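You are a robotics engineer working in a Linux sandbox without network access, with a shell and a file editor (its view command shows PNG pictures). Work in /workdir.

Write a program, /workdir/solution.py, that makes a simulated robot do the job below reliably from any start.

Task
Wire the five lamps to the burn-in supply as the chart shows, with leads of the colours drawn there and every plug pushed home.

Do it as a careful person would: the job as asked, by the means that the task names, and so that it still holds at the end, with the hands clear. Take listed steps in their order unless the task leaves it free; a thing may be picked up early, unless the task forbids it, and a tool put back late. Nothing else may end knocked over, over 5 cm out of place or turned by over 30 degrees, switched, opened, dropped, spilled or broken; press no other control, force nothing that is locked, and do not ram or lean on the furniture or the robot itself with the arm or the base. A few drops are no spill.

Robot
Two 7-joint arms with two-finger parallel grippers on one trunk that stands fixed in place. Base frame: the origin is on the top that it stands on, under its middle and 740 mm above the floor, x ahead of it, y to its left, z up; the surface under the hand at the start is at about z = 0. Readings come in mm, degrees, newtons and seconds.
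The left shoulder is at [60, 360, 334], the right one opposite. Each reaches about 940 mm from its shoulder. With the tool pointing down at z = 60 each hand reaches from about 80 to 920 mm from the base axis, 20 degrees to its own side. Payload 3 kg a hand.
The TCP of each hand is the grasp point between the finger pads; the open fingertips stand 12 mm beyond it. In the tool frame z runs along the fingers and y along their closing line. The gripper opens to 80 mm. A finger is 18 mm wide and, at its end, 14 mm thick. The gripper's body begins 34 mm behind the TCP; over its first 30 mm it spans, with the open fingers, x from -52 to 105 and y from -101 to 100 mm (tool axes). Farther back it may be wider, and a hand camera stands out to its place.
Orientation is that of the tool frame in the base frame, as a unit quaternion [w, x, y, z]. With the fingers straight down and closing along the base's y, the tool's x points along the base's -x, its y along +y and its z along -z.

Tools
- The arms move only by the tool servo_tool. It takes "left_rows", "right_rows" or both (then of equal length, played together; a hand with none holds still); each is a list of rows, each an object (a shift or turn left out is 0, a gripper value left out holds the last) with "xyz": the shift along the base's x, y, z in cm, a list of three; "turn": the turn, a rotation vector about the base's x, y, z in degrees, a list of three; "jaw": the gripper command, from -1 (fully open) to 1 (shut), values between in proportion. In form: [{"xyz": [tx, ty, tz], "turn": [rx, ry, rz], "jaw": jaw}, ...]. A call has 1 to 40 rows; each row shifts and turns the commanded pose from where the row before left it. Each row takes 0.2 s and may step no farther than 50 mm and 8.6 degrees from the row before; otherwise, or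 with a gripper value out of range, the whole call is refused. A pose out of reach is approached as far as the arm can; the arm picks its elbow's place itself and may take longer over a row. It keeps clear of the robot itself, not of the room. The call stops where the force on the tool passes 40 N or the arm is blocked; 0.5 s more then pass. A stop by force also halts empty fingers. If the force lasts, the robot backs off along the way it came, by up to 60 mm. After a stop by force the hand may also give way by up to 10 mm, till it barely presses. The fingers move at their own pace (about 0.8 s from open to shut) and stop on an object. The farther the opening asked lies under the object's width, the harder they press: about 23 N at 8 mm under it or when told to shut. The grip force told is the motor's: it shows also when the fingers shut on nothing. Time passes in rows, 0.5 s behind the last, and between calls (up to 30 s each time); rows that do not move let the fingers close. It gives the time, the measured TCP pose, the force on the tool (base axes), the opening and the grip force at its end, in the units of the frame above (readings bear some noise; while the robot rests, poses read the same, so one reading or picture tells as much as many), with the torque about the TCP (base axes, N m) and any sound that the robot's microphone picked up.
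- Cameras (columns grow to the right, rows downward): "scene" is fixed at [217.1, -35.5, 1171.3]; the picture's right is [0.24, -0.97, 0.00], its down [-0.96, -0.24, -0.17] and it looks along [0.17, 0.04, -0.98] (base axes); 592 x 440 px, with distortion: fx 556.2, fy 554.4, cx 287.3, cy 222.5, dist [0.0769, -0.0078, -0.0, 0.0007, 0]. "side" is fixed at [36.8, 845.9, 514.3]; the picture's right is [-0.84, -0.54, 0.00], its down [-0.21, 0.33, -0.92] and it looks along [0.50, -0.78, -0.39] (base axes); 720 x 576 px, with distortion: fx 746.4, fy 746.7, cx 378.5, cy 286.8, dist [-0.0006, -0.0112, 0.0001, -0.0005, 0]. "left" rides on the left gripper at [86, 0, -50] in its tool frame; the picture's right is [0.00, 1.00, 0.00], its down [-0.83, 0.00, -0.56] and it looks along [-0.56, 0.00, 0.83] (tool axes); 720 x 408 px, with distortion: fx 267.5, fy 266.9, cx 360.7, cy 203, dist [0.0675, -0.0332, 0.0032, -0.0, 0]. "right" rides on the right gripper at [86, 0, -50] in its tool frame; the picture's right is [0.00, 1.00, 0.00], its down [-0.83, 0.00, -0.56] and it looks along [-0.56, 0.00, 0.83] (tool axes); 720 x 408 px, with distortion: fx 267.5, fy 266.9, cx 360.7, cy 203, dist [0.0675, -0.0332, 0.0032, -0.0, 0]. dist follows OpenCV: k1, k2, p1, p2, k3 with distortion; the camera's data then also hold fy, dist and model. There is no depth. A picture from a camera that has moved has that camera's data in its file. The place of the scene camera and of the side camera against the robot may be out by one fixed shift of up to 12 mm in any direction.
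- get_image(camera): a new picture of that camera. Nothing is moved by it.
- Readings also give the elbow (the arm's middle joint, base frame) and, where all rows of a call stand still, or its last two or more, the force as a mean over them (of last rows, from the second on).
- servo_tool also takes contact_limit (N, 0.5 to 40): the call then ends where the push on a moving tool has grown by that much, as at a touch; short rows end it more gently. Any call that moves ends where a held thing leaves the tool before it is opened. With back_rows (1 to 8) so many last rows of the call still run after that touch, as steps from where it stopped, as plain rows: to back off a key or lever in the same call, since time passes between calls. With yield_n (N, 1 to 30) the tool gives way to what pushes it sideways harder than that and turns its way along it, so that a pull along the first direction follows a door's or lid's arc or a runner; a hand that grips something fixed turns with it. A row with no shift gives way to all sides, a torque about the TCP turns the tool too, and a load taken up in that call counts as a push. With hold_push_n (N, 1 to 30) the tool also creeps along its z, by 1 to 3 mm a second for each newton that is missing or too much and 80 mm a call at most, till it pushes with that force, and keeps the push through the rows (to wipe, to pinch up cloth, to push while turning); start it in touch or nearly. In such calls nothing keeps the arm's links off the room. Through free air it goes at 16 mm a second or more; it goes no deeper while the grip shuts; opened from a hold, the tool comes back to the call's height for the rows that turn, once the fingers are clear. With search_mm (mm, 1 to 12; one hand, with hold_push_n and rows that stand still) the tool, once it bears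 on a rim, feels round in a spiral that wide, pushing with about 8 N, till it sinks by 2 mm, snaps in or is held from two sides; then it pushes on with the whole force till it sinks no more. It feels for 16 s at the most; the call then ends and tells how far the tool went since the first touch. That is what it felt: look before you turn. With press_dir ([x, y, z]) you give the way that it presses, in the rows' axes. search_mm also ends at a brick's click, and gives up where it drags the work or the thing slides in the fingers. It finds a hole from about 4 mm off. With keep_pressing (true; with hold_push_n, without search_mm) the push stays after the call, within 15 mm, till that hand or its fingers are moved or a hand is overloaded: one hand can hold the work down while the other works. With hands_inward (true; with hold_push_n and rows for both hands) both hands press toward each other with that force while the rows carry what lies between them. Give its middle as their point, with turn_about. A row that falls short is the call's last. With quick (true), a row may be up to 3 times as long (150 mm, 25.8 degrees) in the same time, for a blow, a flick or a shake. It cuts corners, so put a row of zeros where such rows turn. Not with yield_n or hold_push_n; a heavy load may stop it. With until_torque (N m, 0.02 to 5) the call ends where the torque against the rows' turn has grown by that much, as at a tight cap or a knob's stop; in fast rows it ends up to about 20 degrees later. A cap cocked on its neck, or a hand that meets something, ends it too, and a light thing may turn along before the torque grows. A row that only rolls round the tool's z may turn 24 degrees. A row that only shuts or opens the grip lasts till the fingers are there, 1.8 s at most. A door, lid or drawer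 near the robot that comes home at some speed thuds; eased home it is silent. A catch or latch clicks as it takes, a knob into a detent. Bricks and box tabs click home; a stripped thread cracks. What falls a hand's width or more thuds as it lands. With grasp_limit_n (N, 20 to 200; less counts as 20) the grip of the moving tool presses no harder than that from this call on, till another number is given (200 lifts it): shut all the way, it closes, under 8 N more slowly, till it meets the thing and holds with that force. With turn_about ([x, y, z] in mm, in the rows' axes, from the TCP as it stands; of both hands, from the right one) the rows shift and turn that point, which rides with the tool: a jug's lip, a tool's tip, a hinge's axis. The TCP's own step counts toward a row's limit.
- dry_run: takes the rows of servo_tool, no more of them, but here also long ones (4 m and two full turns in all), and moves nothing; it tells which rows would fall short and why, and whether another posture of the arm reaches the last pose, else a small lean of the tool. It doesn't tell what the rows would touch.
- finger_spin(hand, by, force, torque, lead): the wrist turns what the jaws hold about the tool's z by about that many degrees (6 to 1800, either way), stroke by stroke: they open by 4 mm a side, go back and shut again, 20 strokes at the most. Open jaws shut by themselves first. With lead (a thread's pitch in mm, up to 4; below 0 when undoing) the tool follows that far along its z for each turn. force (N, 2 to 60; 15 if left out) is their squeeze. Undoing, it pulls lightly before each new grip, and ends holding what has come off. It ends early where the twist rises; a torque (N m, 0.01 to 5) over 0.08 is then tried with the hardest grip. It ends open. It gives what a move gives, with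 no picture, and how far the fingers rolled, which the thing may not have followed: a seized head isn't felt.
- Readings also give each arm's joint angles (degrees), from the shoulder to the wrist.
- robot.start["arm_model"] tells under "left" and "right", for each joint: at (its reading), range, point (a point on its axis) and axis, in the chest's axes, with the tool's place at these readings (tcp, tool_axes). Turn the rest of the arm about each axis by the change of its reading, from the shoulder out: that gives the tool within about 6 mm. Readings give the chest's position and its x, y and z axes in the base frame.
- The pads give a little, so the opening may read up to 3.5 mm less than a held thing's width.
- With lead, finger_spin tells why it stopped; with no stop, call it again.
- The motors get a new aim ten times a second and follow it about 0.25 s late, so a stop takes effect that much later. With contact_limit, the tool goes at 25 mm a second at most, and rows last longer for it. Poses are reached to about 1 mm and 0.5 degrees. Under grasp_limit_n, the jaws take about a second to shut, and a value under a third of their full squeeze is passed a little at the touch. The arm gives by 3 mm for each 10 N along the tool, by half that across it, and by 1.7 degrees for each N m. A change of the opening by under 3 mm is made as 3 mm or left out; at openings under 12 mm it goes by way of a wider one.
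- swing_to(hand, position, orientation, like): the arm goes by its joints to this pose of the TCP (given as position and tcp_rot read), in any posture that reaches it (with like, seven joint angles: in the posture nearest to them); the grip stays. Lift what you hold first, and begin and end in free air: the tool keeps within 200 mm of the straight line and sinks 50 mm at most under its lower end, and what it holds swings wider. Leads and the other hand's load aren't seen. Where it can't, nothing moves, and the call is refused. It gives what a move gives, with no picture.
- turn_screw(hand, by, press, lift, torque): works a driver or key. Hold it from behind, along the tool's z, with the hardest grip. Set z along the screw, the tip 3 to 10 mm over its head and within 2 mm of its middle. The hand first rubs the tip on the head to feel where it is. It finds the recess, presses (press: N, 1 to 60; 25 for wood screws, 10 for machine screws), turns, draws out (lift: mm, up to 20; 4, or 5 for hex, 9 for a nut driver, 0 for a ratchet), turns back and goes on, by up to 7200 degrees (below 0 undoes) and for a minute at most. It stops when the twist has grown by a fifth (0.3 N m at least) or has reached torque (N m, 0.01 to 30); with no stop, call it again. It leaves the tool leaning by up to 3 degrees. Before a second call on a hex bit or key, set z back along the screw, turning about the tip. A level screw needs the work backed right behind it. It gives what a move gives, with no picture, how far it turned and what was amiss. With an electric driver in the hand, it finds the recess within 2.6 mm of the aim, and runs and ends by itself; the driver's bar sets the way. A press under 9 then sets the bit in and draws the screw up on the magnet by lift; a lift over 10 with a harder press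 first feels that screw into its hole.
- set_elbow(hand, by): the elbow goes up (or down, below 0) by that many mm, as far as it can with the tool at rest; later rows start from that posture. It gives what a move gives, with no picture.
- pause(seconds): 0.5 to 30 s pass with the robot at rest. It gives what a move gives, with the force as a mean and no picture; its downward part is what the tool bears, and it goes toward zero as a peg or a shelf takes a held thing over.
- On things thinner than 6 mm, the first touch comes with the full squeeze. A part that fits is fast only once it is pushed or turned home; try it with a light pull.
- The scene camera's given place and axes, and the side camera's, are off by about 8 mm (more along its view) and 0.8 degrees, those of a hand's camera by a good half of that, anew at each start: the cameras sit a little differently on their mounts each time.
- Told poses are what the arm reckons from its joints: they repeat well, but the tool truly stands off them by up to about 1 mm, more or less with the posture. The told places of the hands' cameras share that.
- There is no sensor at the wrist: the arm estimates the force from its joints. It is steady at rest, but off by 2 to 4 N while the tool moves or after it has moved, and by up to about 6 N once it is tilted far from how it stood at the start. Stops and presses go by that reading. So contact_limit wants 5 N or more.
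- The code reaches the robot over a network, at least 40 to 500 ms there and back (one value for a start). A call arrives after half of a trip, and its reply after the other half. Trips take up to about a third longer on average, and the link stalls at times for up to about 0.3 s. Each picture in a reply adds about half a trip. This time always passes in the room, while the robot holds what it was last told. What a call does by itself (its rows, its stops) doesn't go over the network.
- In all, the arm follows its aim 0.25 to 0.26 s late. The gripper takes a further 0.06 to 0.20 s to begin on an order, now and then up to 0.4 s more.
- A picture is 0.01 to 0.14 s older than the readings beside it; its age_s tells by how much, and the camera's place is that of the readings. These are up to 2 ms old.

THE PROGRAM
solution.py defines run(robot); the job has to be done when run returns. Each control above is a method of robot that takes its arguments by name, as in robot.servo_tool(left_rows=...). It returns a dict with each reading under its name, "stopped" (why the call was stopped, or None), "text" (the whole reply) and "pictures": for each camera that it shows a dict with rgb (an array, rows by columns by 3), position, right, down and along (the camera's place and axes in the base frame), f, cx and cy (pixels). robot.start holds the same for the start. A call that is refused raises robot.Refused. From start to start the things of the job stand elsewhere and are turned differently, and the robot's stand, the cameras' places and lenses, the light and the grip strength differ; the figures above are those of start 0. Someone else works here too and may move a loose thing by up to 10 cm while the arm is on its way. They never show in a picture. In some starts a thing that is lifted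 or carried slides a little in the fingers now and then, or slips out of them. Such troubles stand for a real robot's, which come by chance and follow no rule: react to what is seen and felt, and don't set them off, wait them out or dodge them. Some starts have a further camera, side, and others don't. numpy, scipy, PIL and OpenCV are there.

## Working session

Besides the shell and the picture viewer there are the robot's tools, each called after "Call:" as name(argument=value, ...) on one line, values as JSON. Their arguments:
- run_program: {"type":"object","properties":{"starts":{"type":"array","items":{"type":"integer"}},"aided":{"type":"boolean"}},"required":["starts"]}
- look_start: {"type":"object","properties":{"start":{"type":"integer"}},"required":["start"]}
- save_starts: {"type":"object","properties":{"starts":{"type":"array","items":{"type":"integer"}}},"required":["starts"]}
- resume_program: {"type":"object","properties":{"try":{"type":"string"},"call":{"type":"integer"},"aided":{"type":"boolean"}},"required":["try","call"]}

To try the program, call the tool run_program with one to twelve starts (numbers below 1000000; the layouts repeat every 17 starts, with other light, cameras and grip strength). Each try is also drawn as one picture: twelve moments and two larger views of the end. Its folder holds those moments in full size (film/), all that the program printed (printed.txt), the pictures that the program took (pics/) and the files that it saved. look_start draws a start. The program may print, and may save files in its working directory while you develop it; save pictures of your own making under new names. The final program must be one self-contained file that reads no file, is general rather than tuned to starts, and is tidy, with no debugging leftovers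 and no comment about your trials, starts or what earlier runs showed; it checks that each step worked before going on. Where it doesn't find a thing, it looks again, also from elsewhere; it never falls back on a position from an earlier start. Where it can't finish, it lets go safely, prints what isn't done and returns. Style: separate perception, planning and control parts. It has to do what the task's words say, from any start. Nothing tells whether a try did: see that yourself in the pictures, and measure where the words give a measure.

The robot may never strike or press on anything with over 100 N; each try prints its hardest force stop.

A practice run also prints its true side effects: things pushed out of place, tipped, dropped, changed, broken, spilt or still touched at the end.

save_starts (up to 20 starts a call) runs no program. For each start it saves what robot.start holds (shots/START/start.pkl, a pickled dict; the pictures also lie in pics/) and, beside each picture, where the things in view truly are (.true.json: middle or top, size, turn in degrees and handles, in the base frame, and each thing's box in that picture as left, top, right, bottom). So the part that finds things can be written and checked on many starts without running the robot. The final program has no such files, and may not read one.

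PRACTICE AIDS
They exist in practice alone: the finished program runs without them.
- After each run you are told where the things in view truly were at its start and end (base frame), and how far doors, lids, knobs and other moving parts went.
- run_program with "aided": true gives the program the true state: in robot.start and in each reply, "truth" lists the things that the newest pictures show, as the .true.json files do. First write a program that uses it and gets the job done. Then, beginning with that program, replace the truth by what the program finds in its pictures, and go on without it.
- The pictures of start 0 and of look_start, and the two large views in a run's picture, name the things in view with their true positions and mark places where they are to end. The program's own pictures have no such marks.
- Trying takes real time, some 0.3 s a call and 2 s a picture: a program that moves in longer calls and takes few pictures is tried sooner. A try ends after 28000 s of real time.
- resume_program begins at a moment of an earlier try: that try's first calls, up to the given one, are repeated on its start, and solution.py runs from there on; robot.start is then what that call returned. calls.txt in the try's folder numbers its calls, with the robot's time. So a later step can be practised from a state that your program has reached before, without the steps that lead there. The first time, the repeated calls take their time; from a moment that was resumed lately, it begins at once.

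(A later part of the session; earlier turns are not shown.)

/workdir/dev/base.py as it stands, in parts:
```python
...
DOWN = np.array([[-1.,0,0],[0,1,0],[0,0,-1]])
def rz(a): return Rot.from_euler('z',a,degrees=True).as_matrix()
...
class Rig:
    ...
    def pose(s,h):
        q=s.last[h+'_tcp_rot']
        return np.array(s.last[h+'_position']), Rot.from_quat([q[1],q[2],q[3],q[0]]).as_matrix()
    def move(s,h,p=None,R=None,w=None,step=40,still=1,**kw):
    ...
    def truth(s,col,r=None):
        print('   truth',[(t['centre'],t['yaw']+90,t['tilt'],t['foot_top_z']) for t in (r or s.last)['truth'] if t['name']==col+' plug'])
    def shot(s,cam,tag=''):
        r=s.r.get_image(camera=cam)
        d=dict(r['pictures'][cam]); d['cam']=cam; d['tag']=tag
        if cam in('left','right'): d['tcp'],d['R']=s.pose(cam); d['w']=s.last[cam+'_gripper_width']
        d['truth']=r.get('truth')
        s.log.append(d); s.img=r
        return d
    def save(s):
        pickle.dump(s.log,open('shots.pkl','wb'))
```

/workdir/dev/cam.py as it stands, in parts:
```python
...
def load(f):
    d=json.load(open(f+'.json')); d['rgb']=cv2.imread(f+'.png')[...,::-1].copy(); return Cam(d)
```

View /workdir/v/a.png

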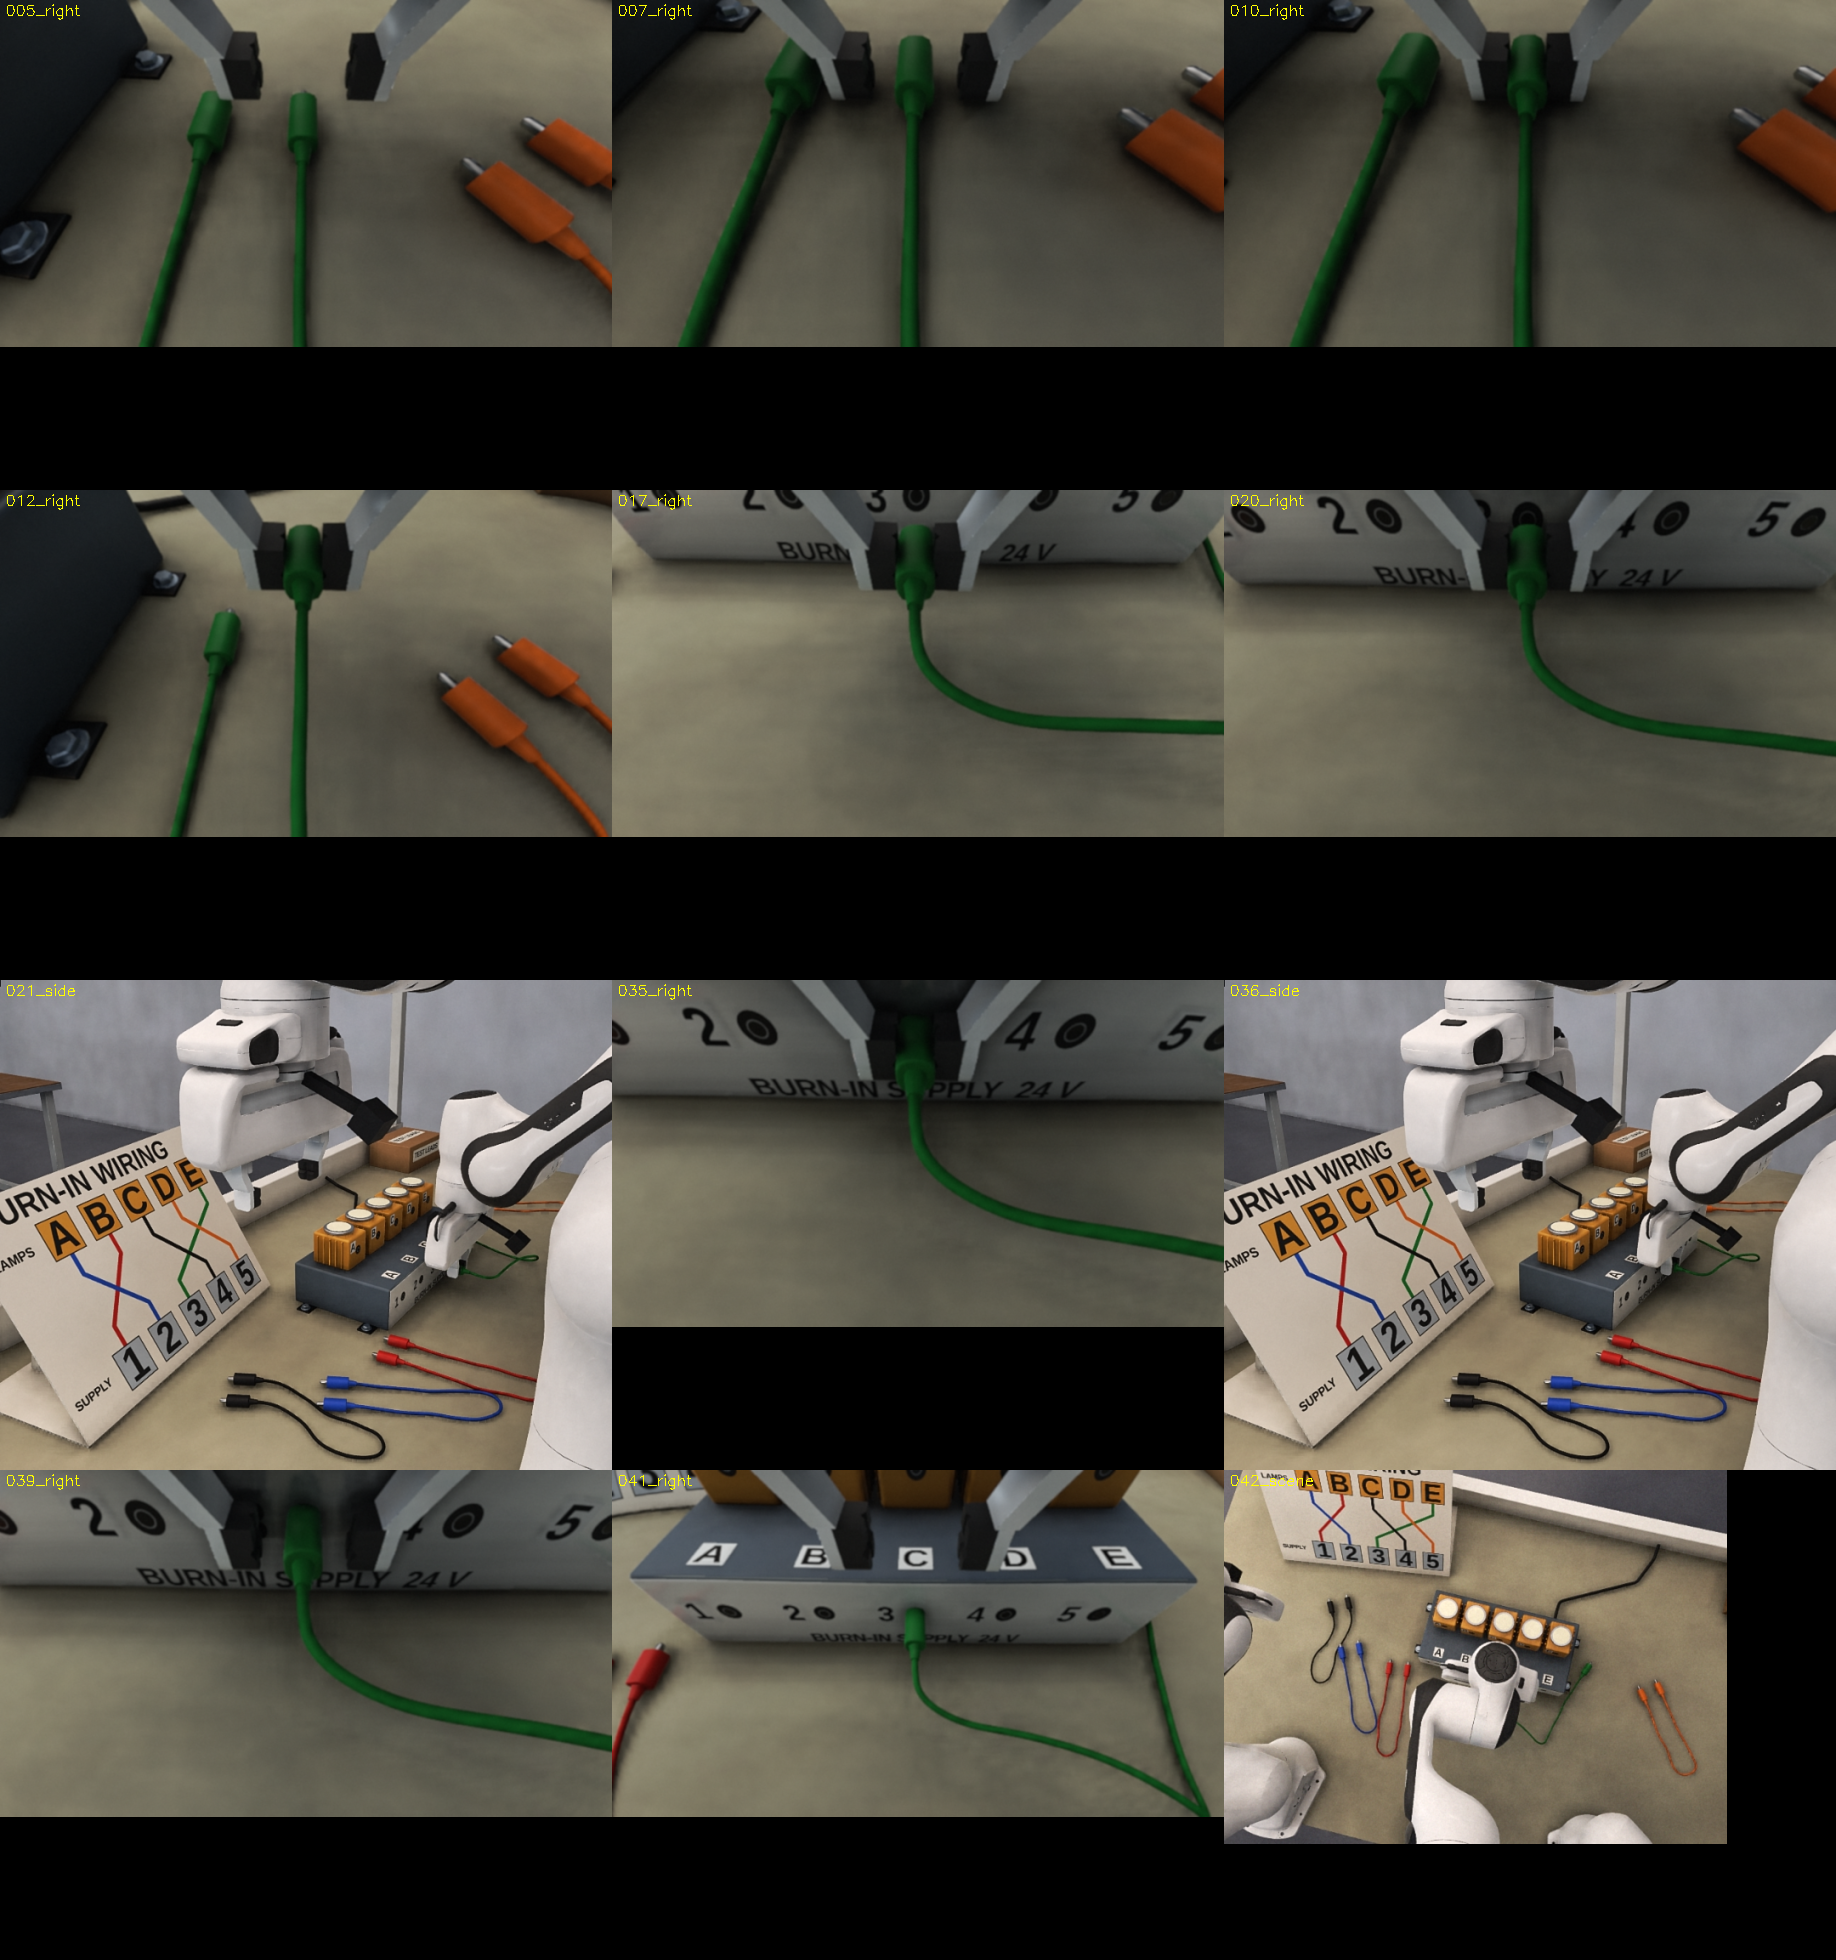

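```bash
cd /workdir; cat runs/003_start0/calls.txt | sed -n 9,16p; cat dev/base.py > solution.py; cat >> solution.py <<'EOF'
def run(robot):
    g=Rig(robot); h='right'
    R=rz(-0.16)@DOWN; g.cmd[h]=(np.array([320,-49.2,47.]),R)
    y0,z0=-49.2,47.2
    for dy,dz in [(1,0),(-1,0),(2,0),(-2,0),(0,1),(0,-1),(0,2),(0,-2),(3,0),(0,3),(0,-3)]:
        print('--- offset',dy,dz)
        g.move(h,[349,y0+dy,z0+dz],R,step=10)
        g.move(h,[359,y0+dy,z0+dz],R,step=2,still=2)
        g.move(h,[349,y0+dy,z0+dz],R,step=5)
    g.shot(h); g.truth('green',g.img)
    print('--- search')
    g.move(h,[351,y0+3,z0+2],R,step=10)
    r=robot.servo_tool(right_rows=[{'xyz':[0,0,0]}]*5,hold_push_n=20,search_mm=5,press_dir=[1,0,0]); print(r['text'][:1500])
    g.last=r; g.cmd[h]=g.pose(h)
    g.shot(h); g.truth('green',g.img)
    p=g.cmd[h][0].copy()
    for d in (1,2,3,4,5,6,8):
        g.move(h,p-[d,0,0],step=1,still=2)
    g.shot(h); g.truth('green',g.img)
    r=robot.dry_run(right_rows=[{'xyz':[0,0,10]},{'xyz':[-20,-30,0]},{'turn':[0,0,-150]},{'xyz':[0,0,-13]}]); print(r)
    g.save()
EOF
```

```text
9 12.5 s servo_tool
10 12.6 s get_image
11 16.8 s servo_tool
12 19.6 s servo_tool
13 20.8 s servo_tool
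14 21.0 s get_image
15 22.5 s servo_tool
16 22.6 s get_image
```

Call:
resume_program(try="003_start0", call=13, aided=true)

```text
start 0: the program ran to its end; ended at 84 s after 46 calls; force stops 0; side effects: bi green b is still touched; picture: runs/004_start0/film.png
truly, at the start (base frame, mm): red lead middle [230.0, 157.0, 3.0]; red plug middle [345.0, 193.0, 7.0], turned -83.0 degrees; red plug middle [350.0, 149.0, 7.0], turned -83.0 degrees; blue lead middle [259.0, 241.0, 3.0]; blue plug middle [354.0, 315.0, 7.0], turned -62.0 degrees; blue plug middle [374.0, 276.0, 7.0], turned -62.0 degrees; green lead middle [352.0, -315.0, 3.0]; green plug middle [469.0, -289.0, 7.0], turned -88.0 degrees; green plug middle [471.0, -333.0, 7.0], turned -88.0 degrees; black lead middle [357.0, 345.0, 3.0]; black plug middle [458.0, 375.0, 7.0], turned -61.0 degrees; black plug middle [479.0, 336.0, 7.0], turned -61.0 degrees; orange lead middle [349.0, -501.0, 3.0]; orange plug middle [433.0, -415.0, 7.0], turned -55.0 degrees; orange plug middle [458.0, -451.0, 7.0], turned -55.0 degrees; wiring chart middle [676.0, 331.0, 133.0], turned -82.0 degrees
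truly, at the end (base frame, mm): red lead middle [230.0, 157.0, 3.0]; red plug middle [345.0, 193.0, 7.0], turned -83.0 degrees; red plug middle [350.0, 149.0, 7.0], turned -83.0 degrees; blue lead middle [259.0, 241.0, 3.0]; blue plug middle [354.0, 315.0, 7.0], turned -62.0 degrees; blue plug middle [374.0, 276.0, 7.0], turned -62.0 degrees; green lead middle [318.0, -179.0, 21.0]; green plug middle [460.0, -274.0, 8.0], turned 67.0 degrees; green plug middle [357.0, -50.0, 41.0], turned -90.0 degrees; black lead middle [357.0, 345.0, 3.0]; black plug middle [458.0, 375.0, 7.0], turned -61.0 degrees; black plug middle [479.0, 336.0, 7.0], turned -61.0 degrees; orange lead middle [349.0, -501.0, 3.0]; orange plug middle [433.0, -415.0, 7.0], turned -55.0 degrees; orange plug middle [458.0, -451.0, 7.0], turned -55.0 degrees; wiring chart middle [676.0, 331.0, 133.0], turned -82.0 degrees
 1, 4 at its end (1 is at the shoulder); short by 180.0 mm and 0.0 degrees; no clear posture reaches the last pose from here)', 'truth': [{'name': 'red lead', 'centre': [230.0, 157.0, 3.0], 'corners': [[329.0, 147.0, 7.0], [323.0, 190.0, 7.0], [146.0, 161.0, 2.0], [149.0, 132.0, 2.0]], 'top_z': 7.0}, {'name': 'red plug', 'centre': [345.0, 193.0, 7.0], 'size': [14.0, 14.0, 48.0], 'yaw': -83.0, 'tilt': 90, 'foot_top_z': [0.0, 14.0]}, {'name': 'red plug', 'centre': [350.0, 149.0, 7.0], 'size': [14.0, 14.0, 48.0], 'yaw': -83.0, 'tilt': 90, 'foot_top_z': [0.0, 14.0]}, {'name': 'blue lead', 'centre': [259.0, 241.0, 3.0], 'corners': [[355.0, 266.0, 7.0], [335.0, 305.0, 7.0], [182.0, 215.0, 2.0], [196.0, 188.0, 2.0]], 'top_z': 7.0}, {'name': 'blue plug', 'centre': [354.0, 315.0, 7.0], 'size': [14.0, 14.0, 48.0], 'yaw': -62.0, 'tilt': 90, 'foot_top_z': [0.0, 14.0]}, {'name': 'blue plug', 'centre':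 [374.0, 276.0, 7.0], 'size': [14.0, 14.0, 48.0], 'yaw': -62.0, 'tilt': 90, 'foot_top_z': [0.0, 14.0]}, {'name': 'green lead', 'centre': [318.0, -179.0, 21.0], 'corners': [[440.0, -265.0, 8.0], [336.0, -50.0, 42.0], [258.0, -194.0, 30.0], [268.0, -216.0, 8.0]], 'top_z': 42.0}, {'name': 'green plug', 'centre': [460.0, -274.0, 8.0], 'size': [14.0, 14.0, 48.0], 'yaw': 67.0, 'tilt': 90, 'foot_top_z': [-2.0, 17.0]}, {'name': 'green plug', 'centre': [357.0, -50.0, 41.0], 'size': [14.0, 14.0, 48.0], 'yaw': -90.0, 'tilt': 87, 'foot_top_z': [33.0, 50.0]}, {'name': 'black lead', 'centre': [357.0, 345.0, 3.0], 'corners': [[439.0, 364.0, 7.0], [278.0, 366.0, 2.0], [274.0, 340.0, 2.0], [460.0, 326.0, 7.0]], 'top_z': 7.0}, {'name': 'black plug', 'centre': [458.0, 375.0, 7.0], 'size': [14.0, 14.0, 48.0], 'yaw': -61.0, 'tilt': 90, 'foot_top_z': [0.0, 14.0]}, {'name': 'black plug', 'centre': [479.0, 336.0, 7.0], 'size': [14.0, 14.0, 48.0], 'yaw': -61.0, 'tilt': 90, 'foot_top_z': [0.0, 14.0]}, {'name': 'orange lead', 'centre': [349.0, -501.0, 3.0], 'corners': [[440.0, -464.0, 7.0], [415.0, -428.0, 7.0], [273.0, -533.0, 2.0], [294.0, -564.0, 2.0]], 'top_z': 7.0}, {'name': 'orange plug', 'centre': [433.0, -415.0, 7.0], 'size': [14.0, 14.0, 48.0], 'yaw': -55.0, 'tilt': 90, 'foot_top_z': [0.0, 14.0]}, {'name': 'orange plug', 'centre': [458.0, -451.0, 7.0], 'size': [14.0, 14.0, 48.0], 'yaw': -55.0, 'tilt': 90, 'foot_top_z': [0.0, 14.0]}, {'name': 'wiring chart', 'centre': [676.0, 331.0, 133.0], 'size': [420.0, 193.0, 265.0], 'yaw': -82.0, 'tilt': 0, 'foot_top_z': [0.0, 265.0]}], 'pictures': {}}
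```

```bash
cd /workdir; d=$(ls -d runs/* | tail -1); echo $d; grep -v '^r \[349' $d/printed.txt | cut -c1-700
```

```text
runs/004_start0
--- offset 1 0
r [359.  -48.2  47.2] err [-2.  -0.9 -1.2] [ 0.1  0.3 -0.1] F [-8.4, -2.4, 1.9] T [-0.18, 0.19, -0.04] w 13.2 22.9 None clk 24.3 []
--- offset -1 0
r [359.  -50.2  47.2] err [-2.3  0.7 -0.7] [0.2 0.1 0.2] F [-6.9, 1.8, -2.7] T [-0.02, 0.18, 0.08] w 13.2 22.9 None clk 28.6 []
--- offset 2 0
r [359.  -47.2  47.2] err [-2.  -1.8 -1.4] [ 0.   0.1 -0.2] F [-8.9, -5.9, -1.0] T [-0.17, -0.04, 0.12] w 13.2 22.7 None clk 32.9 []
--- offset -2 0
r [359.  -51.2  47.2] err [-1.9  1.7 -1.3] [0.3 0.2 0.4] F [-7.2, 3.7, -2.0] T [-0.08, 0.16, 0.17] w 13.2 22.9 None clk 37.3 []
--- offset 0 1
r [359.  -49.2  48.2] err [-1.9 -0.1 -1.5] [0.1 0.1 0. ] F [-8.1, 0.9, -2.9] T [-0.23, 0.04, 0.15] w 13.2 23.1 None clk 41.6 []
--- offset 0 -1
r [359.  -49.2  46.2] err [-1.9  0.  -0.4] [ 0.2 -0.  -0.1] F [-7.5, 0.5, 2.0] T [-0.19, -0.05, 0.14] w 13.2 23.1 None clk 45.9 []
--- offset 0 2
r [359.  -49.2  49.2] err [-1.8 -0.2 -2.2] [ 0.1  0.2 -0.1] F [-5.9, -0.1, -4.7] T [-0.13, 0.27, 0.1] w 13.2 22.7 None clk 50.2 []
--- offset 0 -2
r [359.  -49.2  45.2] err [-3.5  0.1 -0.1] [0.2 0.2 0. ] F [-11.4, -0.6, 2.3] T [-0.3, 0.38, 0.09] w 13.2 23.7 None clk 54.5 []
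--- offset 3 0
r [359.  -46.2  47.2] err [-4.   0.1 -1. ] [0.1 0.2 0. ] F [-10.7, -2.4, -0.7] T [-0.21, 0.45, 0.1] w 13.2 23.2 None clk 58.8 []
--- offset 0 3
r [359.  -49.2  50.2] err [-1.7  0.1 -2.9] [0.1 0.3 0. ] F [-6.7, -0.7, -3.9] T [-0.19, 0.24, 0.21] w 13.2 23.5 None clk 63.1 []
--- offset 0 -3
r [359.  -49.2  44.2] err [-4.  -0.3 -0.8] [0.1 0.2 0. ] F [-14.3, -3.6, 3.0] T [-0.08, 0.0, 0.14] w 13.2 23.1 None clk 67.4 []
   truth [([460.0, -274.0, 8.0], 157.0, 90, [-2.0, 17.0]), ([351.0, -49.0, 37.0], 0.0, 88, [29.0, 45.0])]
--- search
r [351.  -46.2  49.2] err [ 0.3 -0.1 -0.4] [ 0.2 -0.2 -0.1] F [0.7, -2.5, -1.9] T [0.05, 0.06, -0.08] w 13.2 22.8 None clk 69.8 []
clock: 74.6
left_position: [350.5, 419.9, 329.5]
left_tcp_rot: [0.0, 0.0, 1.0, 0.0]
left_contact_force: [1.6, -1.3, -2.0]
left_mean force: [1.66, -1.31, -1.91]
left_torque: [0.14, 0.14, -0.39]
left_gripper_width: 79.9
left_grip_force: 0.3
left_joint angles: [-3.9, -47.9, -7.1, 160.1, -5.6, 67.7, -6.5]
left_elbow: [-120.0, 357.9, 607.0]
right_position: [364.3, -49.0, 47.1]
right_tcp_rot: [-0.01, 0.003, 1.0, -0.008]
right_contact_force: [-1.7, 0.9, -0.2]
right_mean force: [-9.41, -2.22, -0.05]
right_torque: [-0.35, -0.16, 0.19]
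right_gripper_width: 13.2
right_grip_force: 23.4
right_joint angles: [121.2, 50.0, -65.4, 140.5, 75.6, 46.8, -3.7]
right_elbow: [-13.0, -95.1, 511.1]
right joints allow a turn about the tool's z of: [30.0, -300.0]
the right tool went since the first touch: [9.1, -2.5, -0.7]
chest position: [-0.1, 0.0, 333.9]
chest axes: [[1.0, 0.0, 0.0], [0.0, 1.0, 0.0], [0.0, 0.0, 1.0]]
heard: snap
stopped in row 5 (right hand): it sank and bears again, or is held from two sides; the commanded pose is now the measured one
   truth [([460.0, -274.0, 8.0], 157.0, 90, [-2.0, 17.0]), ([365.0, -50.0, 41.0], 0.0, 87, [33.0, 49.0])]
r [363.3 -49.   47.1] err [1. 0. 0.] [ 0.1 -0.  -0. ] F [2.1, 2.1, -1.0] T [-0.35, -0.14, 0.21] w 13.2 23.4 None clk 76.0 []
r [362.3 -49.   47.1] err [ 1.9 -0.1  0. ] [ 0.1 -0.  -0. ] F [5.2, 2.9, -1.9] T [-0.31, -0.14, 0.23] w 13.2 22.7 None clk 77.3 []
r [361.3 -49.   47.1] err [2.5 0.  0. ] [ 0.1 -0.1 -0. ] F [7.6, 1.6, -2.3] T [-0.36, -0.04, 0.12] w 13.2 23.0 None clk 78.5 []
r [360.3 -49.   47.1] err [ 3.  -0.1  0. ] [ 0.1 -0.1 -0. ] F [7.4, 1.6, -2.2] T [-0.36, -0.06, 0.12] w 13.2 23.0 None clk 79.7 []
r [359.3 -49.   47.1] err [ 2.8 -0.2  0.2] [ 0.1 -0.1 -0. ] F [8.2, 2.4, -1.9] T [-0.28, 0.04, 0.2] w 13.2 23.3 None clk 81.0 []
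r [358.3 -49.   47.1] err [ 2.9 -0.1  0.1] [ 0.1 -0.1 -0. ] F [8.4, 1.9, -2.1] T [-0.25, 0.06, 0.19] w 13.2 22.7 None clk 82.2 []
r [356.3 -49.   47.1] err [ 0.1 -0.1  0.3] [ 0.   0.1 -0. ] F [-0.8, -1.1, 0.7] T [0.05, 0.23, 0.2] w 13.2 22.6 None clk 83.7 ['heard: pop']
   truth [([460.0, -274.0, 8.0], 157.0, 90, [-2.0, 17.0]), ([357.0, -50.0, 41.0], 0.0, 87, [33.0, 50.0])]
{'stopped': None, 'text': 'right hand would fall short: row 2, 3, 4 (row 2: joint 1, 4 at its end (1 is at the shoulder); short by 180.0 mm and 0.0 degrees; no clear posture reaches the last pose from here)', 'right hand would fall short': 'row 2, 3, 4 (row 2: joint 1, 4 at its end (1 is at the shoulder); short by 180.0 mm and 0.0 degrees; no clear posture reaches the last pose from here)', 'truth': [{'name': 'red lead', 'centre': [230.0, 157.0, 3.0], 'corners': [[329.0, 147.0, 7.0], [323.0, 190.0, 7.0], [146.0, 161.0, 2.0], [149.0, 132.0, 2.0]], 'top_z': 7.0}, {'name': 'red plug', 'centre': [345.0, 193.0, 7.0], 'size': [14.0, 14.0, 48.0], 'yaw': -83.0, 'tilt': 90, 'foot_top_z': [0.0, 14.0]}
```

```bash
cd /workdir; python3 -c "
import pickle,numpy as np,cv2
a=pickle.load(open('shots/6/start.pkl','rb'))['pictures']['scene']['rgb']
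b=pickle.load(open('shots/7/start.pkl','rb'))['pictures']['side']['rgb']
import glob
c=cv2.imread(sorted(glob.glob('runs/004_start0/film/*'))[-1])[...,::-1]
f=lambda i:cv2.resize(i,(int(i.shape[1]*480/i.shape[0]),480))
cv2.imwrite('v/a.png',np.hstack([f(a),f(b),f(c)])[...,::-1])
"
```

```text
(no output)
```

View /workdir/v/a.png

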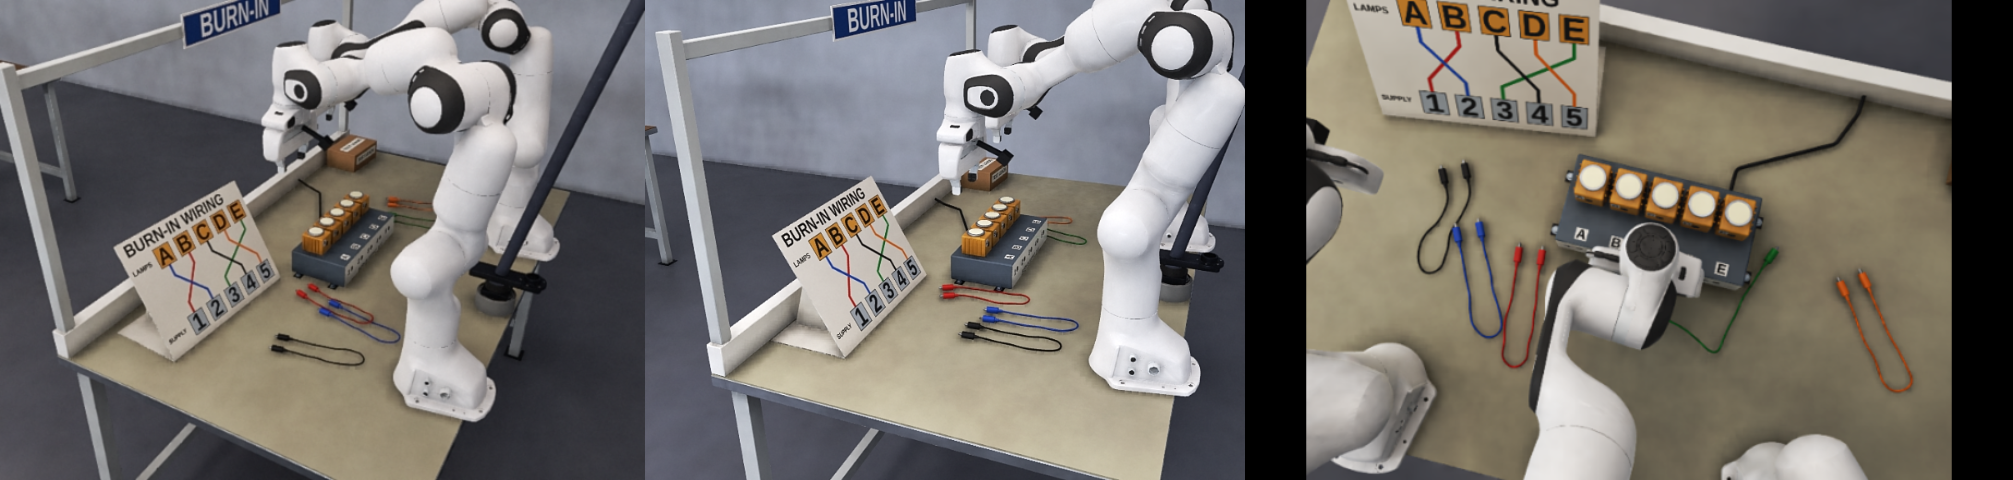

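```bash
mkdir -p /workdir/src && cd /workdir/src && cat > 00_head.py <<'EOF'
"""Wire the five lamps to the burn-in supply as the chart shows."""
from collections import namedtuple

import cv2
import numpy as np
from scipy.optimize import least_squares, minimize
from scipy.spatial.transform import Rotation

HANDS = ("left", "right")
SIDE = {"left": 1, "right": -1}
COLOURS = ("red", "orange", "green", "blue", "black")
UP = np.array([0.0, 0.0, 1.0])
FINGERS_DOWN = np.diag([-1.0, 1.0, -1.0])

SOCKETS = {
    "supply": np.array([[0.0, 65.0 * (2 - i), 40.0] for i in range(5)]),
    "lamp": np.array([[80.0, 65.0 * (2 - i), 98.0] for i in range(5)]),
}
SOCKET_RADIUS = 7.0
LENS_X, LENS_Z, LENS_RADIUS = 109.0, 132.0, 19.0


def turn(axis, degrees):
    return Rotation.from_euler(axis, degrees, degrees=True).as_matrix()


def heading(yaw):
    return np.array([np.cos(np.radians(yaw)), np.sin(np.radians(yaw)), 0.0])


def bearing(vector):
    return float(np.degrees(np.arctan2(vector[1], vector[0])))


def wrap(degrees):
    return (degrees + 180.0) % 360.0 - 180.0


class Frame:
    """A frame standing on the table: an origin and a turn about the vertical."""

    def __init__(self, x, y, yaw):
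        self.origin, self.yaw = np.array([x, y, 0.0]), yaw
        self.axes = turn("z", yaw)

    def world(self, points):
        return np.asarray(points, float) @ self.axes.T + self.origin

    def local(self, points):
        return (np.asarray(points, float) - self.origin) @ self.axes


class Pose(namedtuple("Pose", "xyz yaw pitch", defaults=(0.0, 0.0))):
    """A hand's pose."""

    @property
    def axes(self):
        return turn("z", self.yaw) @ turn("y", self.pitch) @ FINGERS_DOWN

    def shifted(self, shift):
        return self._replace(xyz=np.asarray(self.xyz, float) + shift)

    def at_height(self, z):
        return self._replace(xyz=np.array([self.xyz[0], self.xyz[1], z]))


EOF
cat > 10_view.py <<'EOF'
class View:
    """A picture with its camera."""

    def __init__(self, picture, mount=np.zeros(6)):
        self.picture = picture
        self.rgb = picture["rgb"]
        told = np.array([picture["right"], picture["down"], picture["along"]], float).T
        self.position = np.asarray(picture["position"], float) + told @ mount[:3]
        self.axes = told @ Rotation.from_rotvec(mount[3:], degrees=True).as_matrix()
        self.focal = np.array([picture["f"], picture.get("fy", picture["f"])], float)
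        self.centre = np.array([picture["cx"], picture["cy"]], float)
        self.dist = np.asarray(picture.get("dist", np.zeros(5)), float)

    def project(self, points):
        """Pixels of base-frame points; far outside the picture for points out of view."""
        seen = (np.asarray(points, float) - self.position) @ self.axes
        depth = np.maximum(seen[..., 2], 1e-3)
        x, y = seen[..., 0] / depth, seen[..., 1] / depth
        k1, k2, p1, p2, k3 = self.dist
        r2 = np.minimum(x * x + y * y, 3.0)
        gain = 1 + r2 * (k1 + r2 * (k2 + r2 * k3))
        bent = np.stack([x * gain + 2 * p1 * x * y + p2 * (r2 + 2 * x * x),
                         y * gain + p1 * (r2 + 2 * y * y) + 2 * p2 * x * y], -1)
        bent = np.where((r2 < 3.0)[..., None], bent, 10.0)
        return bent * self.focal + self.centre

    def rays(self, pixels):
        matrix = np.array([[self.focal[0], 0, self.centre[0]], [0, self.focal[1], self.centre[1]], [0, 0, 1]])
        flat = cv2.undistortPointsIter(np.asarray(pixels, float).reshape(-1, 1, 2), matrix, self.dist,
                                       None, None, (3, 40, 1e-8)).reshape(-1, 2)
        rays = np.c_[flat, np.ones(len(flat))] @ self.axes.T
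        return rays / np.linalg.norm(rays, axis=1, keepdims=True)

    def shows(self, points, border=3):
        pixels = self.project(points)
        size = np.array(self.rgb.shape[1::-1])
        return np.all((pixels > border) & (pixels < size - 1 - border), axis=-1)

    def sample(self, points, image=None):
        """Values of the picture, or of an image like it, at a 2-D array of points."""
        image = self.rgb.astype(np.float32) if image is None else image
        pixels = self.project(points).astype(np.float32)
        return cv2.remap(image, pixels[..., 0], pixels[..., 1], cv2.INTER_LINEAR)


def grid(origin, u_axis, v_axis, u_values, v_values):
    """Points of a plane; rows run along u, columns along v."""
    return (np.asarray(origin, float) + np.asarray(u_values)[:, None, None] * u_axis
            + np.asarray(v_values)[None, :, None] * v_axis)


def ring_match(image, step, radius, band):
    """Correlation at each pixel with a disc's rim, bright inside."""
    half = int(np.ceil((radius + band) / step))
    r = np.hypot(*np.mgrid[-half:half + 1, -half:half + 1]) * step
    ring = (np.abs(r - radius) <= band).astype(np.float32)
    ring /= ring.sum()
    shape = np.clip((radius - r) / (0.5 * band) + 0.5, 0, 1)
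    shape = (shape - (shape * ring).sum())
    kernel = (shape * ring / np.sqrt((shape ** 2 * ring).sum())).astype(np.float32)
    mean = cv2.filter2D(image, -1, ring)
    spread = np.sqrt(np.maximum(cv2.filter2D(image * image, -1, ring) - mean * mean, 0) + 9.0)
    return cv2.filter2D(image, -1, kernel) / spread


EOF
cat > 11_supply.py <<'EOF'
def find_supply(view):
    """The supply's rough frame from its row of five lenses, or None."""
    step = 2.0
    xs, ys = np.arange(250.0, 800.0, step), np.arange(-450.0, 450.0, step)
    blue = view.sample(grid([0, 0, LENS_Z], heading(0), heading(90), xs, ys))[..., 2]
    match = ring_match(np.ascontiguousarray(blue), step, LENS_RADIUS + 2, 9.0)
    best = (0.0, None)
    for yaw in np.arange(-45.0, 45.1, 1.0):
        moved = [cv2.warpAffine(match, np.array([[1, 0, -d[1]], [0, 1, -d[0]]]), match.shape[::-1])
                 for d in SOCKETS["lamp"][:, 1, None] * heading(yaw + 90) / step]
        score = 0.7 * np.mean(moved, axis=0) + 0.3 * np.min(moved, axis=0)
        i, j = np.unravel_index(score.argmax(), score.shape)
        if score[i, j] > best[0]:
            x, y, _ = np.array([xs[i], ys[j], 0]) - LENS_X * heading(yaw)
            best = (score[i, j], Frame(x, y, yaw))
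    return best[1] if best[0] > 0.5 else None


def find_socket(view, supply, socket, reach):
    """Where on its face a socket shows, within reach of where it is expected; or None."""
    place = supply.world(socket)
    sight = place - view.position
    if not view.shows(place, 12) or sight @ supply.axes[:, 0] < 0.45 * np.linalg.norm(sight):
        return None
    step, rim = 0.33, 30
    span = np.arange(-int(reach / step) - rim, int(reach / step) + rim + 1) * step
    points = grid(place, supply.axes[:, 1], UP, span, span)
    red = np.ascontiguousarray(view.sample(points)[..., 0])
    match = -ring_match(red, step, SOCKET_RADIUS, 2.4)[rim:-rim, rim:-rim]
    i, j = np.unravel_index(match.argmax(), match.shape)
    if match[i, j] < 0.85 or min(i, j) == 0 or max(i, j) == len(match) - 1:
        return None
    di, dj = ((a - c) / (2 * (a - 2 * b + c)) for a, b, c in (match[i - 1:i + 2, j], match[i, j - 1:j + 2]))
    return points[i + rim, j + rim] + step * (di * supply.axes[:, 1] + dj * UP)


def calibrate(pictures, supply):
    """Fit one hand camera's mount and the supply's frame to the sockets in its pictures."""
    sockets = np.vstack(list(SOCKETS.values()))
    guess = np.r_[np.zeros(6), supply.origin[:2], supply.yaw]
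    for reach in (20.0, 6.0, 3.0):
        mount, supply = guess[:6], Frame(*guess[6:])
        sightings = []
        for picture in pictures:
            view = View(picture, mount)
            found = [(socket, find_socket(view, supply, socket, reach)) for socket in sockets]
            found = [(socket, view.project(place)) for socket, place in found if place is not None]
            if len(found) >= 2:
                sightings.append((picture, *map(np.array, zip(*found))))
        if len(sightings) < 3:
            return None

        def misses(values):
            frame = Frame(*values[6:])
            errors = [(View(picture, values[:6]).project(frame.world(points)) - pixels).ravel()
                      for picture, points, pixels in sightings]
            return np.concatenate(errors + [values[:3] / 20, values[3:6] / 2])

        fit = least_squares(misses, guess, loss="soft_l1", f_scale=0.5)
        guess = fit.x
    errors = np.abs(fit.fun[:-6])
    if len(errors) < 30 or np.median(errors) > 0.8:
        return None
    return guess[:6], Frame(*guess[6:])


EOF
cat > 30_arms.py <<'EOF'
class Arms:
    """Moves the hands, keeps their commanded poses and takes their pictures."""

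    def __init__(self, robot):
        self.robot = robot
        self.state = robot.start
        self.mounts = {hand: np.zeros(6) for hand in HANDS}
        self.aim, self.aim_axes = {}, {}
        self.sounds = []
        for hand in HANDS:
            self.adopt(hand, 0.0)

    def position(self, hand):
        return np.array(self.state[hand + "_position"], float)

    def axes(self, hand):
        w, x, y, z = self.state[hand + "_tcp_rot"]
        return Rotation.from_quat([x, y, z, w]).as_matrix()

    def force(self, hand):
        return np.array(self.state[hand + "_contact_force"], float)

    def opening(self, hand):
        return self.state[hand + "_gripper_width"]

    def adopt(self, hand, near_yaw):
        """Take the measured pose as the commanded one."""
        axes = self.axes(hand)
        yaw, pitch, _ = Rotation.from_matrix(axes @ FINGERS_DOWN).as_euler("ZYX", degrees=True)
        self.aim[hand] = Pose(self.position(hand), near_yaw + wrap(yaw - near_yaw), pitch)
        self.aim_axes[hand] = axes

    def note(self, reply):
        self.state = reply
        self.sounds += [line for line in reply["text"].splitlines() if line.startswith("heard")]

    def steps(self, hand, poses, stride, spin=8.0):
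        """Rows through the poses, each with the pose at which it ends."""
        start, axes, steps = self.aim[hand], self.aim_axes[hand], []
        for goal in poses:
            shift = np.asarray(goal.xyz, float) - start.xyz
            yaw, pitch = goal.yaw - start.yaw, goal.pitch - start.pitch
            count = int(np.ceil(max(np.linalg.norm(shift) / stride, np.hypot(yaw, pitch) / spin, 1e-6)))
            for part in np.arange(1, count + 1) / count:
                pose = Pose(start.xyz + part * shift, start.yaw + part * yaw, start.pitch + part * pitch)
                rotation = Rotation.from_matrix(pose.axes @ axes.T).as_rotvec(degrees=True)
                steps.append(({"xyz": (shift / count / 10).tolist(), "turn": rotation.tolist()}, pose))
                axes = pose.axes
            start = goal
        return steps

    def move(self, hand, *poses, opening=None, stride=40.0, rest=1, **options):
        """Go through the poses. Tells whether the hand got there without being stopped."""
        steps = self.steps(hand, poses, stride)
        steps += [({"xyz": [0, 0, 0]}, poses[-1] if poses else self.aim[hand])] * rest
        jaw = {} if opening is None else {"jaw": 1 - opening / 40.0}
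        for first in range(0, len(steps), 40):
            batch = steps[first:first + 40]
            rows = [{**row, **jaw} for row, _ in batch]
            self.note(self.robot.servo_tool(**{hand + "_rows": rows}, **options))
            goal = batch[-1][1]
            if self.state["stopped"] or "commanded pose is now the measured" in self.state["text"]:
                self.adopt(hand, goal.yaw)
                return False
            self.aim[hand], self.aim_axes[hand] = goal, goal.axes
        return True

    def look(self, hand):
        picture = self.robot.get_image(camera=hand)["pictures"][hand]
        return View(picture, self.mounts[hand])


EOF
cat > ../dev/debug.py <<'EOF'

# ---------------- development hooks ----------------
import pickle as _pickle, time as _time, traceback as _tb
_LOG = []
class _Spy:
    def __init__(s, robot):
        s._r = robot; s.start = robot.start; s.Refused = robot.Refused; s.n = 0; s.last = robot.start
    def __getattr__(s, name):
        f = getattr(s._r, name)
        def call(**kw):
            s.n += 1
            try:
                r = f(**kw)
            except s.Refused as e:
                print(f'  #{s.n} {name} REFUSED {e}'); raise
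            if name == 'get_image':
                cam = kw['camera']; p = dict(r['pictures'][cam])
                p['png'] = cv2.imencode('.png', p.pop('rgb'))[1]
                _LOG.append(dict(n=s.n, cam=cam, pic=p, truth=r.get('truth'), state={k: v for k, v in s.last.items() if k.startswith(('left', 'right'))}, tag=_TAG[0], by=_tb.extract_stack()[-4].name + '/' + _tb.extract_stack()[-3].name))
                print(f'  #{s.n} image {cam} shot{len(_LOG)-1}')
            elif name == 'dry_run':
                print(f'  #{s.n} dry', r['text'][:170].replace('\n', ' | '))
            else:
                s.last = r
                h = kw.get('hand') or ('left' if 'left_rows' in kw else 'right')
                ex = [l for l in r['text'].split('\n') if not l.startswith(('left_', 'right_', 'chest', 'clock', 'truth', 'left joints', 'right joints'))]
                print(f"  #{s.n} {name[:5]} {h[0]} t={r['clock']:.0f} p={r[h+'_position']} F={r[h+'_contact_force']} w={r[h+'_gripper_width']} j={[round(j) for j in r[h+'_joint angles']]}", *ex)
            return r
        return call
_TAG = ['']
_run = run
def run(robot):
    t = _time.time()
    try:
        _run(_Spy(robot))
    finally:
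        _pickle.dump(_LOG, open('shots.pkl', 'wb'))
        print('real time', round(_time.time() - t), 'cpu', round(_time.process_time()))
EOF
cat > ../dev/x_collect.py <<'EOF'
def run(robot):
    A = Arms(robot)
    park = {h: Pose(np.array([330., 520*SIDE[h], 420.]), 0, 0) for h in HANDS}
    for h in HANDS: A.move(h, A.aim[h].at_height(400), Pose(np.array([400., 360*SIDE[h], 400]), 0, 0))
    _TAG[0]='chart'
    A.move('left', Pose(np.array([400., 340, 380]), 0, -22)); A.look('left')
    _TAG[0]='over'
    for h in HANDS: A.move(h, Pose(np.array([400., 360*SIDE[h], 380]), 0, 20)); A.look(h)
    A.move('left', park['left'])
    A.move('right', Pose(np.array([430., 0, 380]), 0, 15)); v = A.look('right')
    S = find_supply(v); print('coarse', S.origin, S.yaw)
    for h in HANDS[::-1]:
        pics=[]; _TAG[0]='cal'
        A.move(h, Pose(S.world([-70,0,260]), S.yaw, 0))
        for x,y,z,yaw,pitch in [(-60,0,165,0,-20),(-60,60,150,-35,-15),(-70,0,100,0,-10),(-60,-60,150,35,-15)]:
            A.move(h, Pose(S.world([x,y,z]), S.yaw+yaw, pitch)); pics.append(A.look(h).picture)
        r = calibrate(pics, S)
        print('CAL', h, None if r is None else (np.round(r[0],2), np.round(r[1].origin,2), round(r[1].yaw,2)))
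        if r: A.mounts[h]=r[0]
        _TAG[0]='hover'
        A.move(h, A.aim[h].at_height(200))
        seen=set()
        for t in robot.start['truth']:
            if 'plug' in t['name'] and t['centre'][1]*SIDE[h]>0 and t['name'] not in seen:
                seen.add(t['name'])
                p=Pose(np.array(t['centre']), wrap(2*(t['yaw']+90))/2, 0)
                A.move(h, A.aim[h].at_height(170), p.at_height(170), p.at_height(110), opening=80); A.look(h)
        A.move(h, A.aim[h].at_height(200), park[h])
EOF
cat > ../dev/build.sh <<'EOF'
#!/bin/bash
# build.sh [extra files...]
cd /workdir; cat src/*.py "$@" > solution.py; python3 -c "import ast;ast.parse(open('/workdir/solution.py').read())"; cat src/*.py > dev/lib.py
EOF
chmod +x ../dev/build.sh; cd ..; dev/build.sh dev/x_collect.py dev/debug.py
```

```text
(no output)
```

Call:
run_program(starts=[0], aided=true)

```text
start 0: the program ran to its end; ended at 62 s after 43 calls; force stops 0; side effects: none; picture: runs/005_start0/film.png
truly, at the start (base frame, mm): red lead middle [230.0, 157.0, 3.0]; red plug middle [345.0, 193.0, 7.0], turned -83.0 degrees; red plug middle [350.0, 149.0, 7.0], turned -83.0 degrees; blue lead middle [259.0, 241.0, 3.0]; blue plug middle [354.0, 315.0, 7.0], turned -62.0 degrees; blue plug middle [374.0, 276.0, 7.0], turned -62.0 degrees; green lead middle [352.0, -315.0, 3.0]; green plug middle [469.0, -289.0, 7.0], turned -88.0 degrees; green plug middle [471.0, -333.0, 7.0], turned -88.0 degrees; black lead middle [357.0, 345.0, 3.0]; black plug middle [458.0, 375.0, 7.0], turned -61.0 degrees; black plug middle [479.0, 336.0, 7.0], turned -61.0 degrees; orange lead middle [349.0, -501.0, 3.0]; orange plug middle [433.0, -415.0, 7.0], turned -55.0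 degrees; orange plug middle [458.0, -451.0, 7.0], turned -55.0 degrees; wiring chart middle [676.0, 331.0, 133.0], turned -82.0 degrees
truly, at the end (base frame, mm): red lead middle [230.0, 157.0, 3.0]; red plug middle [345.0, 193.0, 7.0], turned -83.0 degrees; red plug middle [350.0, 149.0, 7.0], turned -83.0 degrees; blue lead middle [259.0, 241.0, 3.0]; blue plug middle [354.0, 315.0, 7.0], turned -62.0 degrees; blue plug middle [374.0, 276.0, 7.0], turned -62.0 degrees; green lead middle [352.0, -315.0, 3.0]; green plug middle [469.0, -289.0, 7.0], turned -88.0 degrees; green plug middle [471.0, -333.0, 7.0], turned -88.0 degrees; black lead middle [357.0, 345.0, 3.0]; black plug middle [458.0, 375.0, 7.0], turned -61.0 degrees; black plug middle [479.0, 336.0, 7.0], turned -61.0 degrees; orange lead middle [349.0, -501.0, 3.0]; orange plug middle [433.0, -415.0, 7.0], turned -55.0 degrees; orange plug middle [458.0, -451.0, 7.0], turned -55.0 degrees
rvo r t=18 p=[312.6, -45.8, 260.3] F=[0.2, -0.4, 0.5] w=79.9 j=[25, -22, 26, 151, 12, 50, 43]
  #13 servo r t=20 p=[322.8, -46.0, 165.7] F=[0.8, 0.0, -1.2] w=79.9 j=[2, -12, 52, 161, -24, 17, 77]
  #14 image right shot4
  #15 servo r t=22 p=[323.2, 14.6, 149.7] F=[0.1, -3.6, -1.1] w=79.9 j=[26, 6, 32, 143, -31, 37, 119]
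  #16 image right shot5
  #17 servo r t=24 p=[312.2, -45.9, 99.4] F=[1.6, 0.8, -0.8] w=79.9 j=[19, 6, 28, 156, -41, 15, 87]
  #18 image right shot6
  #19 servo r t=26 p=[321.2, -105.4, 150.3] F=[0.9, 0.1, -2.9] w=79.9 j=[35, -12, 9, 172, -8, 5, 18]
  #20 image right shot7
CAL right (array([ 0.56,  3.98,  6.59,  0.68, -0.13, -0.55]), array([380.01, -48.92,   0.  ]), np.float64(-0.2))
  #21 servo r t=28 p=[321.1, -105.8, 199.7] F=[1.2, -1.7, -4.6] w=79.9 j=[41, -24, 4, 171, -4, 17, 14]
  #22 servo r t=31 p=[468.3, -290.0, 109.8] F=[0.9, -1.6, 1.1] w=79.9 j=[21, 4, -11, 154, 3, 22, 6]
  #23 image right shot8
  #24 servo r t=34 p=[432.6, -415.4, 110.0] F=[0.7, -0.7, -2.3] w=79.9 j=[16, 0, -25, 160, 0, 20, -43]
  #25 image right shot9
  #26 servo r t=37 p=[329.0, -520.4, 419.9] F=[1.6, 0.3, -0.8] w=79.9 j=[-6, -48, -19, 145, -14, 82, -16]
  #27 servo l t=40 p=[313.6, -44.9, 260.0] F=[-0.9, 1.1, -0.1] w=79.9 j=[10, -10, 48, 138, 9, 49, 50]
  #28 servo l t=42 p=[323.6, -45.6, 164.3] F=[-2.2, -1.2, -0.1] w=79.9 j=[5, 6, 52, 144, -48, 29, 98]
  #29 image left shot10
  #30 servo l t=44 p=[324.6, 14.2, 149.2] F=[-1.4, -1.9, -1.0] w=79.9 j=[0, -2, 51, 158, -18, 8, 32]
  #31 image left shot11
  #32 servo l t=46 p=[313.5, -45.9, 99.2] F=[-0.8, -0.7, -0.6] w=79.9 j=[14, 19, 41, 141, -49, 26, 97]
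  #33 image left shot12
  #34 servo l t=48 p=[323.0, -106.0, 149.2] F=[-1.9, -1.5, -2.3] w=79.9 j=[50, 16, 14, 128, -28, 42, 119]
  #35 image left shot13
CAL left (array([ 1.06, -0.95, 10.88, -0.2 , -0.1 , -0.46]), array([378.76, -49.25,   0.  ]), np.float64(-0.05))
  #36 servo l t=50 p=[322.5, -105.7, 199.7] F=[-0.5, 1.6, -1.1] w=79.9 j=[49, 10, 15, 127, -24, 48, 114]
  #37 servo l t=53 p=[345.5, 192.6, 109.7] F=[0.1, -1.5, -1.2] w=79.9 j=[37, -6, -7, 168, -2, 18, 39]
  #38 image left shot14
  #39 servo l t=56 p=[354.4, 314.5, 109.3] F=[-1.6, 0.4, -1.8] w=79.9 j=[33, -12, -31, 174, -20, 18, 50]
  #40 image left shot15
  #41 servo l t=59 p=[458.9, 374.3, 109.3] F=[-1.3, -1.4, -1.7] w=79.9 j=[36, 3, -37, 156, 5, 21, 23]
  #42 image left shot16
  #43 servo l t=62 p=[330.5, 519.5, 418.8] F=[-0.1, -3.1, 0.5] w=79.9 j=[20, -58, -34, 144, -28, 89, 0]
real time 26 cpu 3
```

```bash
cd /workdir; python3 -c "
import cv2,numpy as np
def c(f,x0,x1):
    im=cv2.imread(f)[::-1,::-1][0:150,x0:x1]
    im=(255*(im/255.)**0.6).astype(np.uint8)
    return cv2.resize(im,None,fx=4,fy=4,interpolation=cv2.INTER_CUBIC)
P='runs/003_start0/pics/'
a=np.hstack([c(P+'005_right.png',240,480),c(P+'012_right.png',280,440)])
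b=np.hstack([c('runs/002_start0/pics/004_left.png',140,380),c(P+'020_right.png',280,440)])
cv2.imwrite('v/a.png',np.vstack([a,b]))
"
```

```text
(no output)
```

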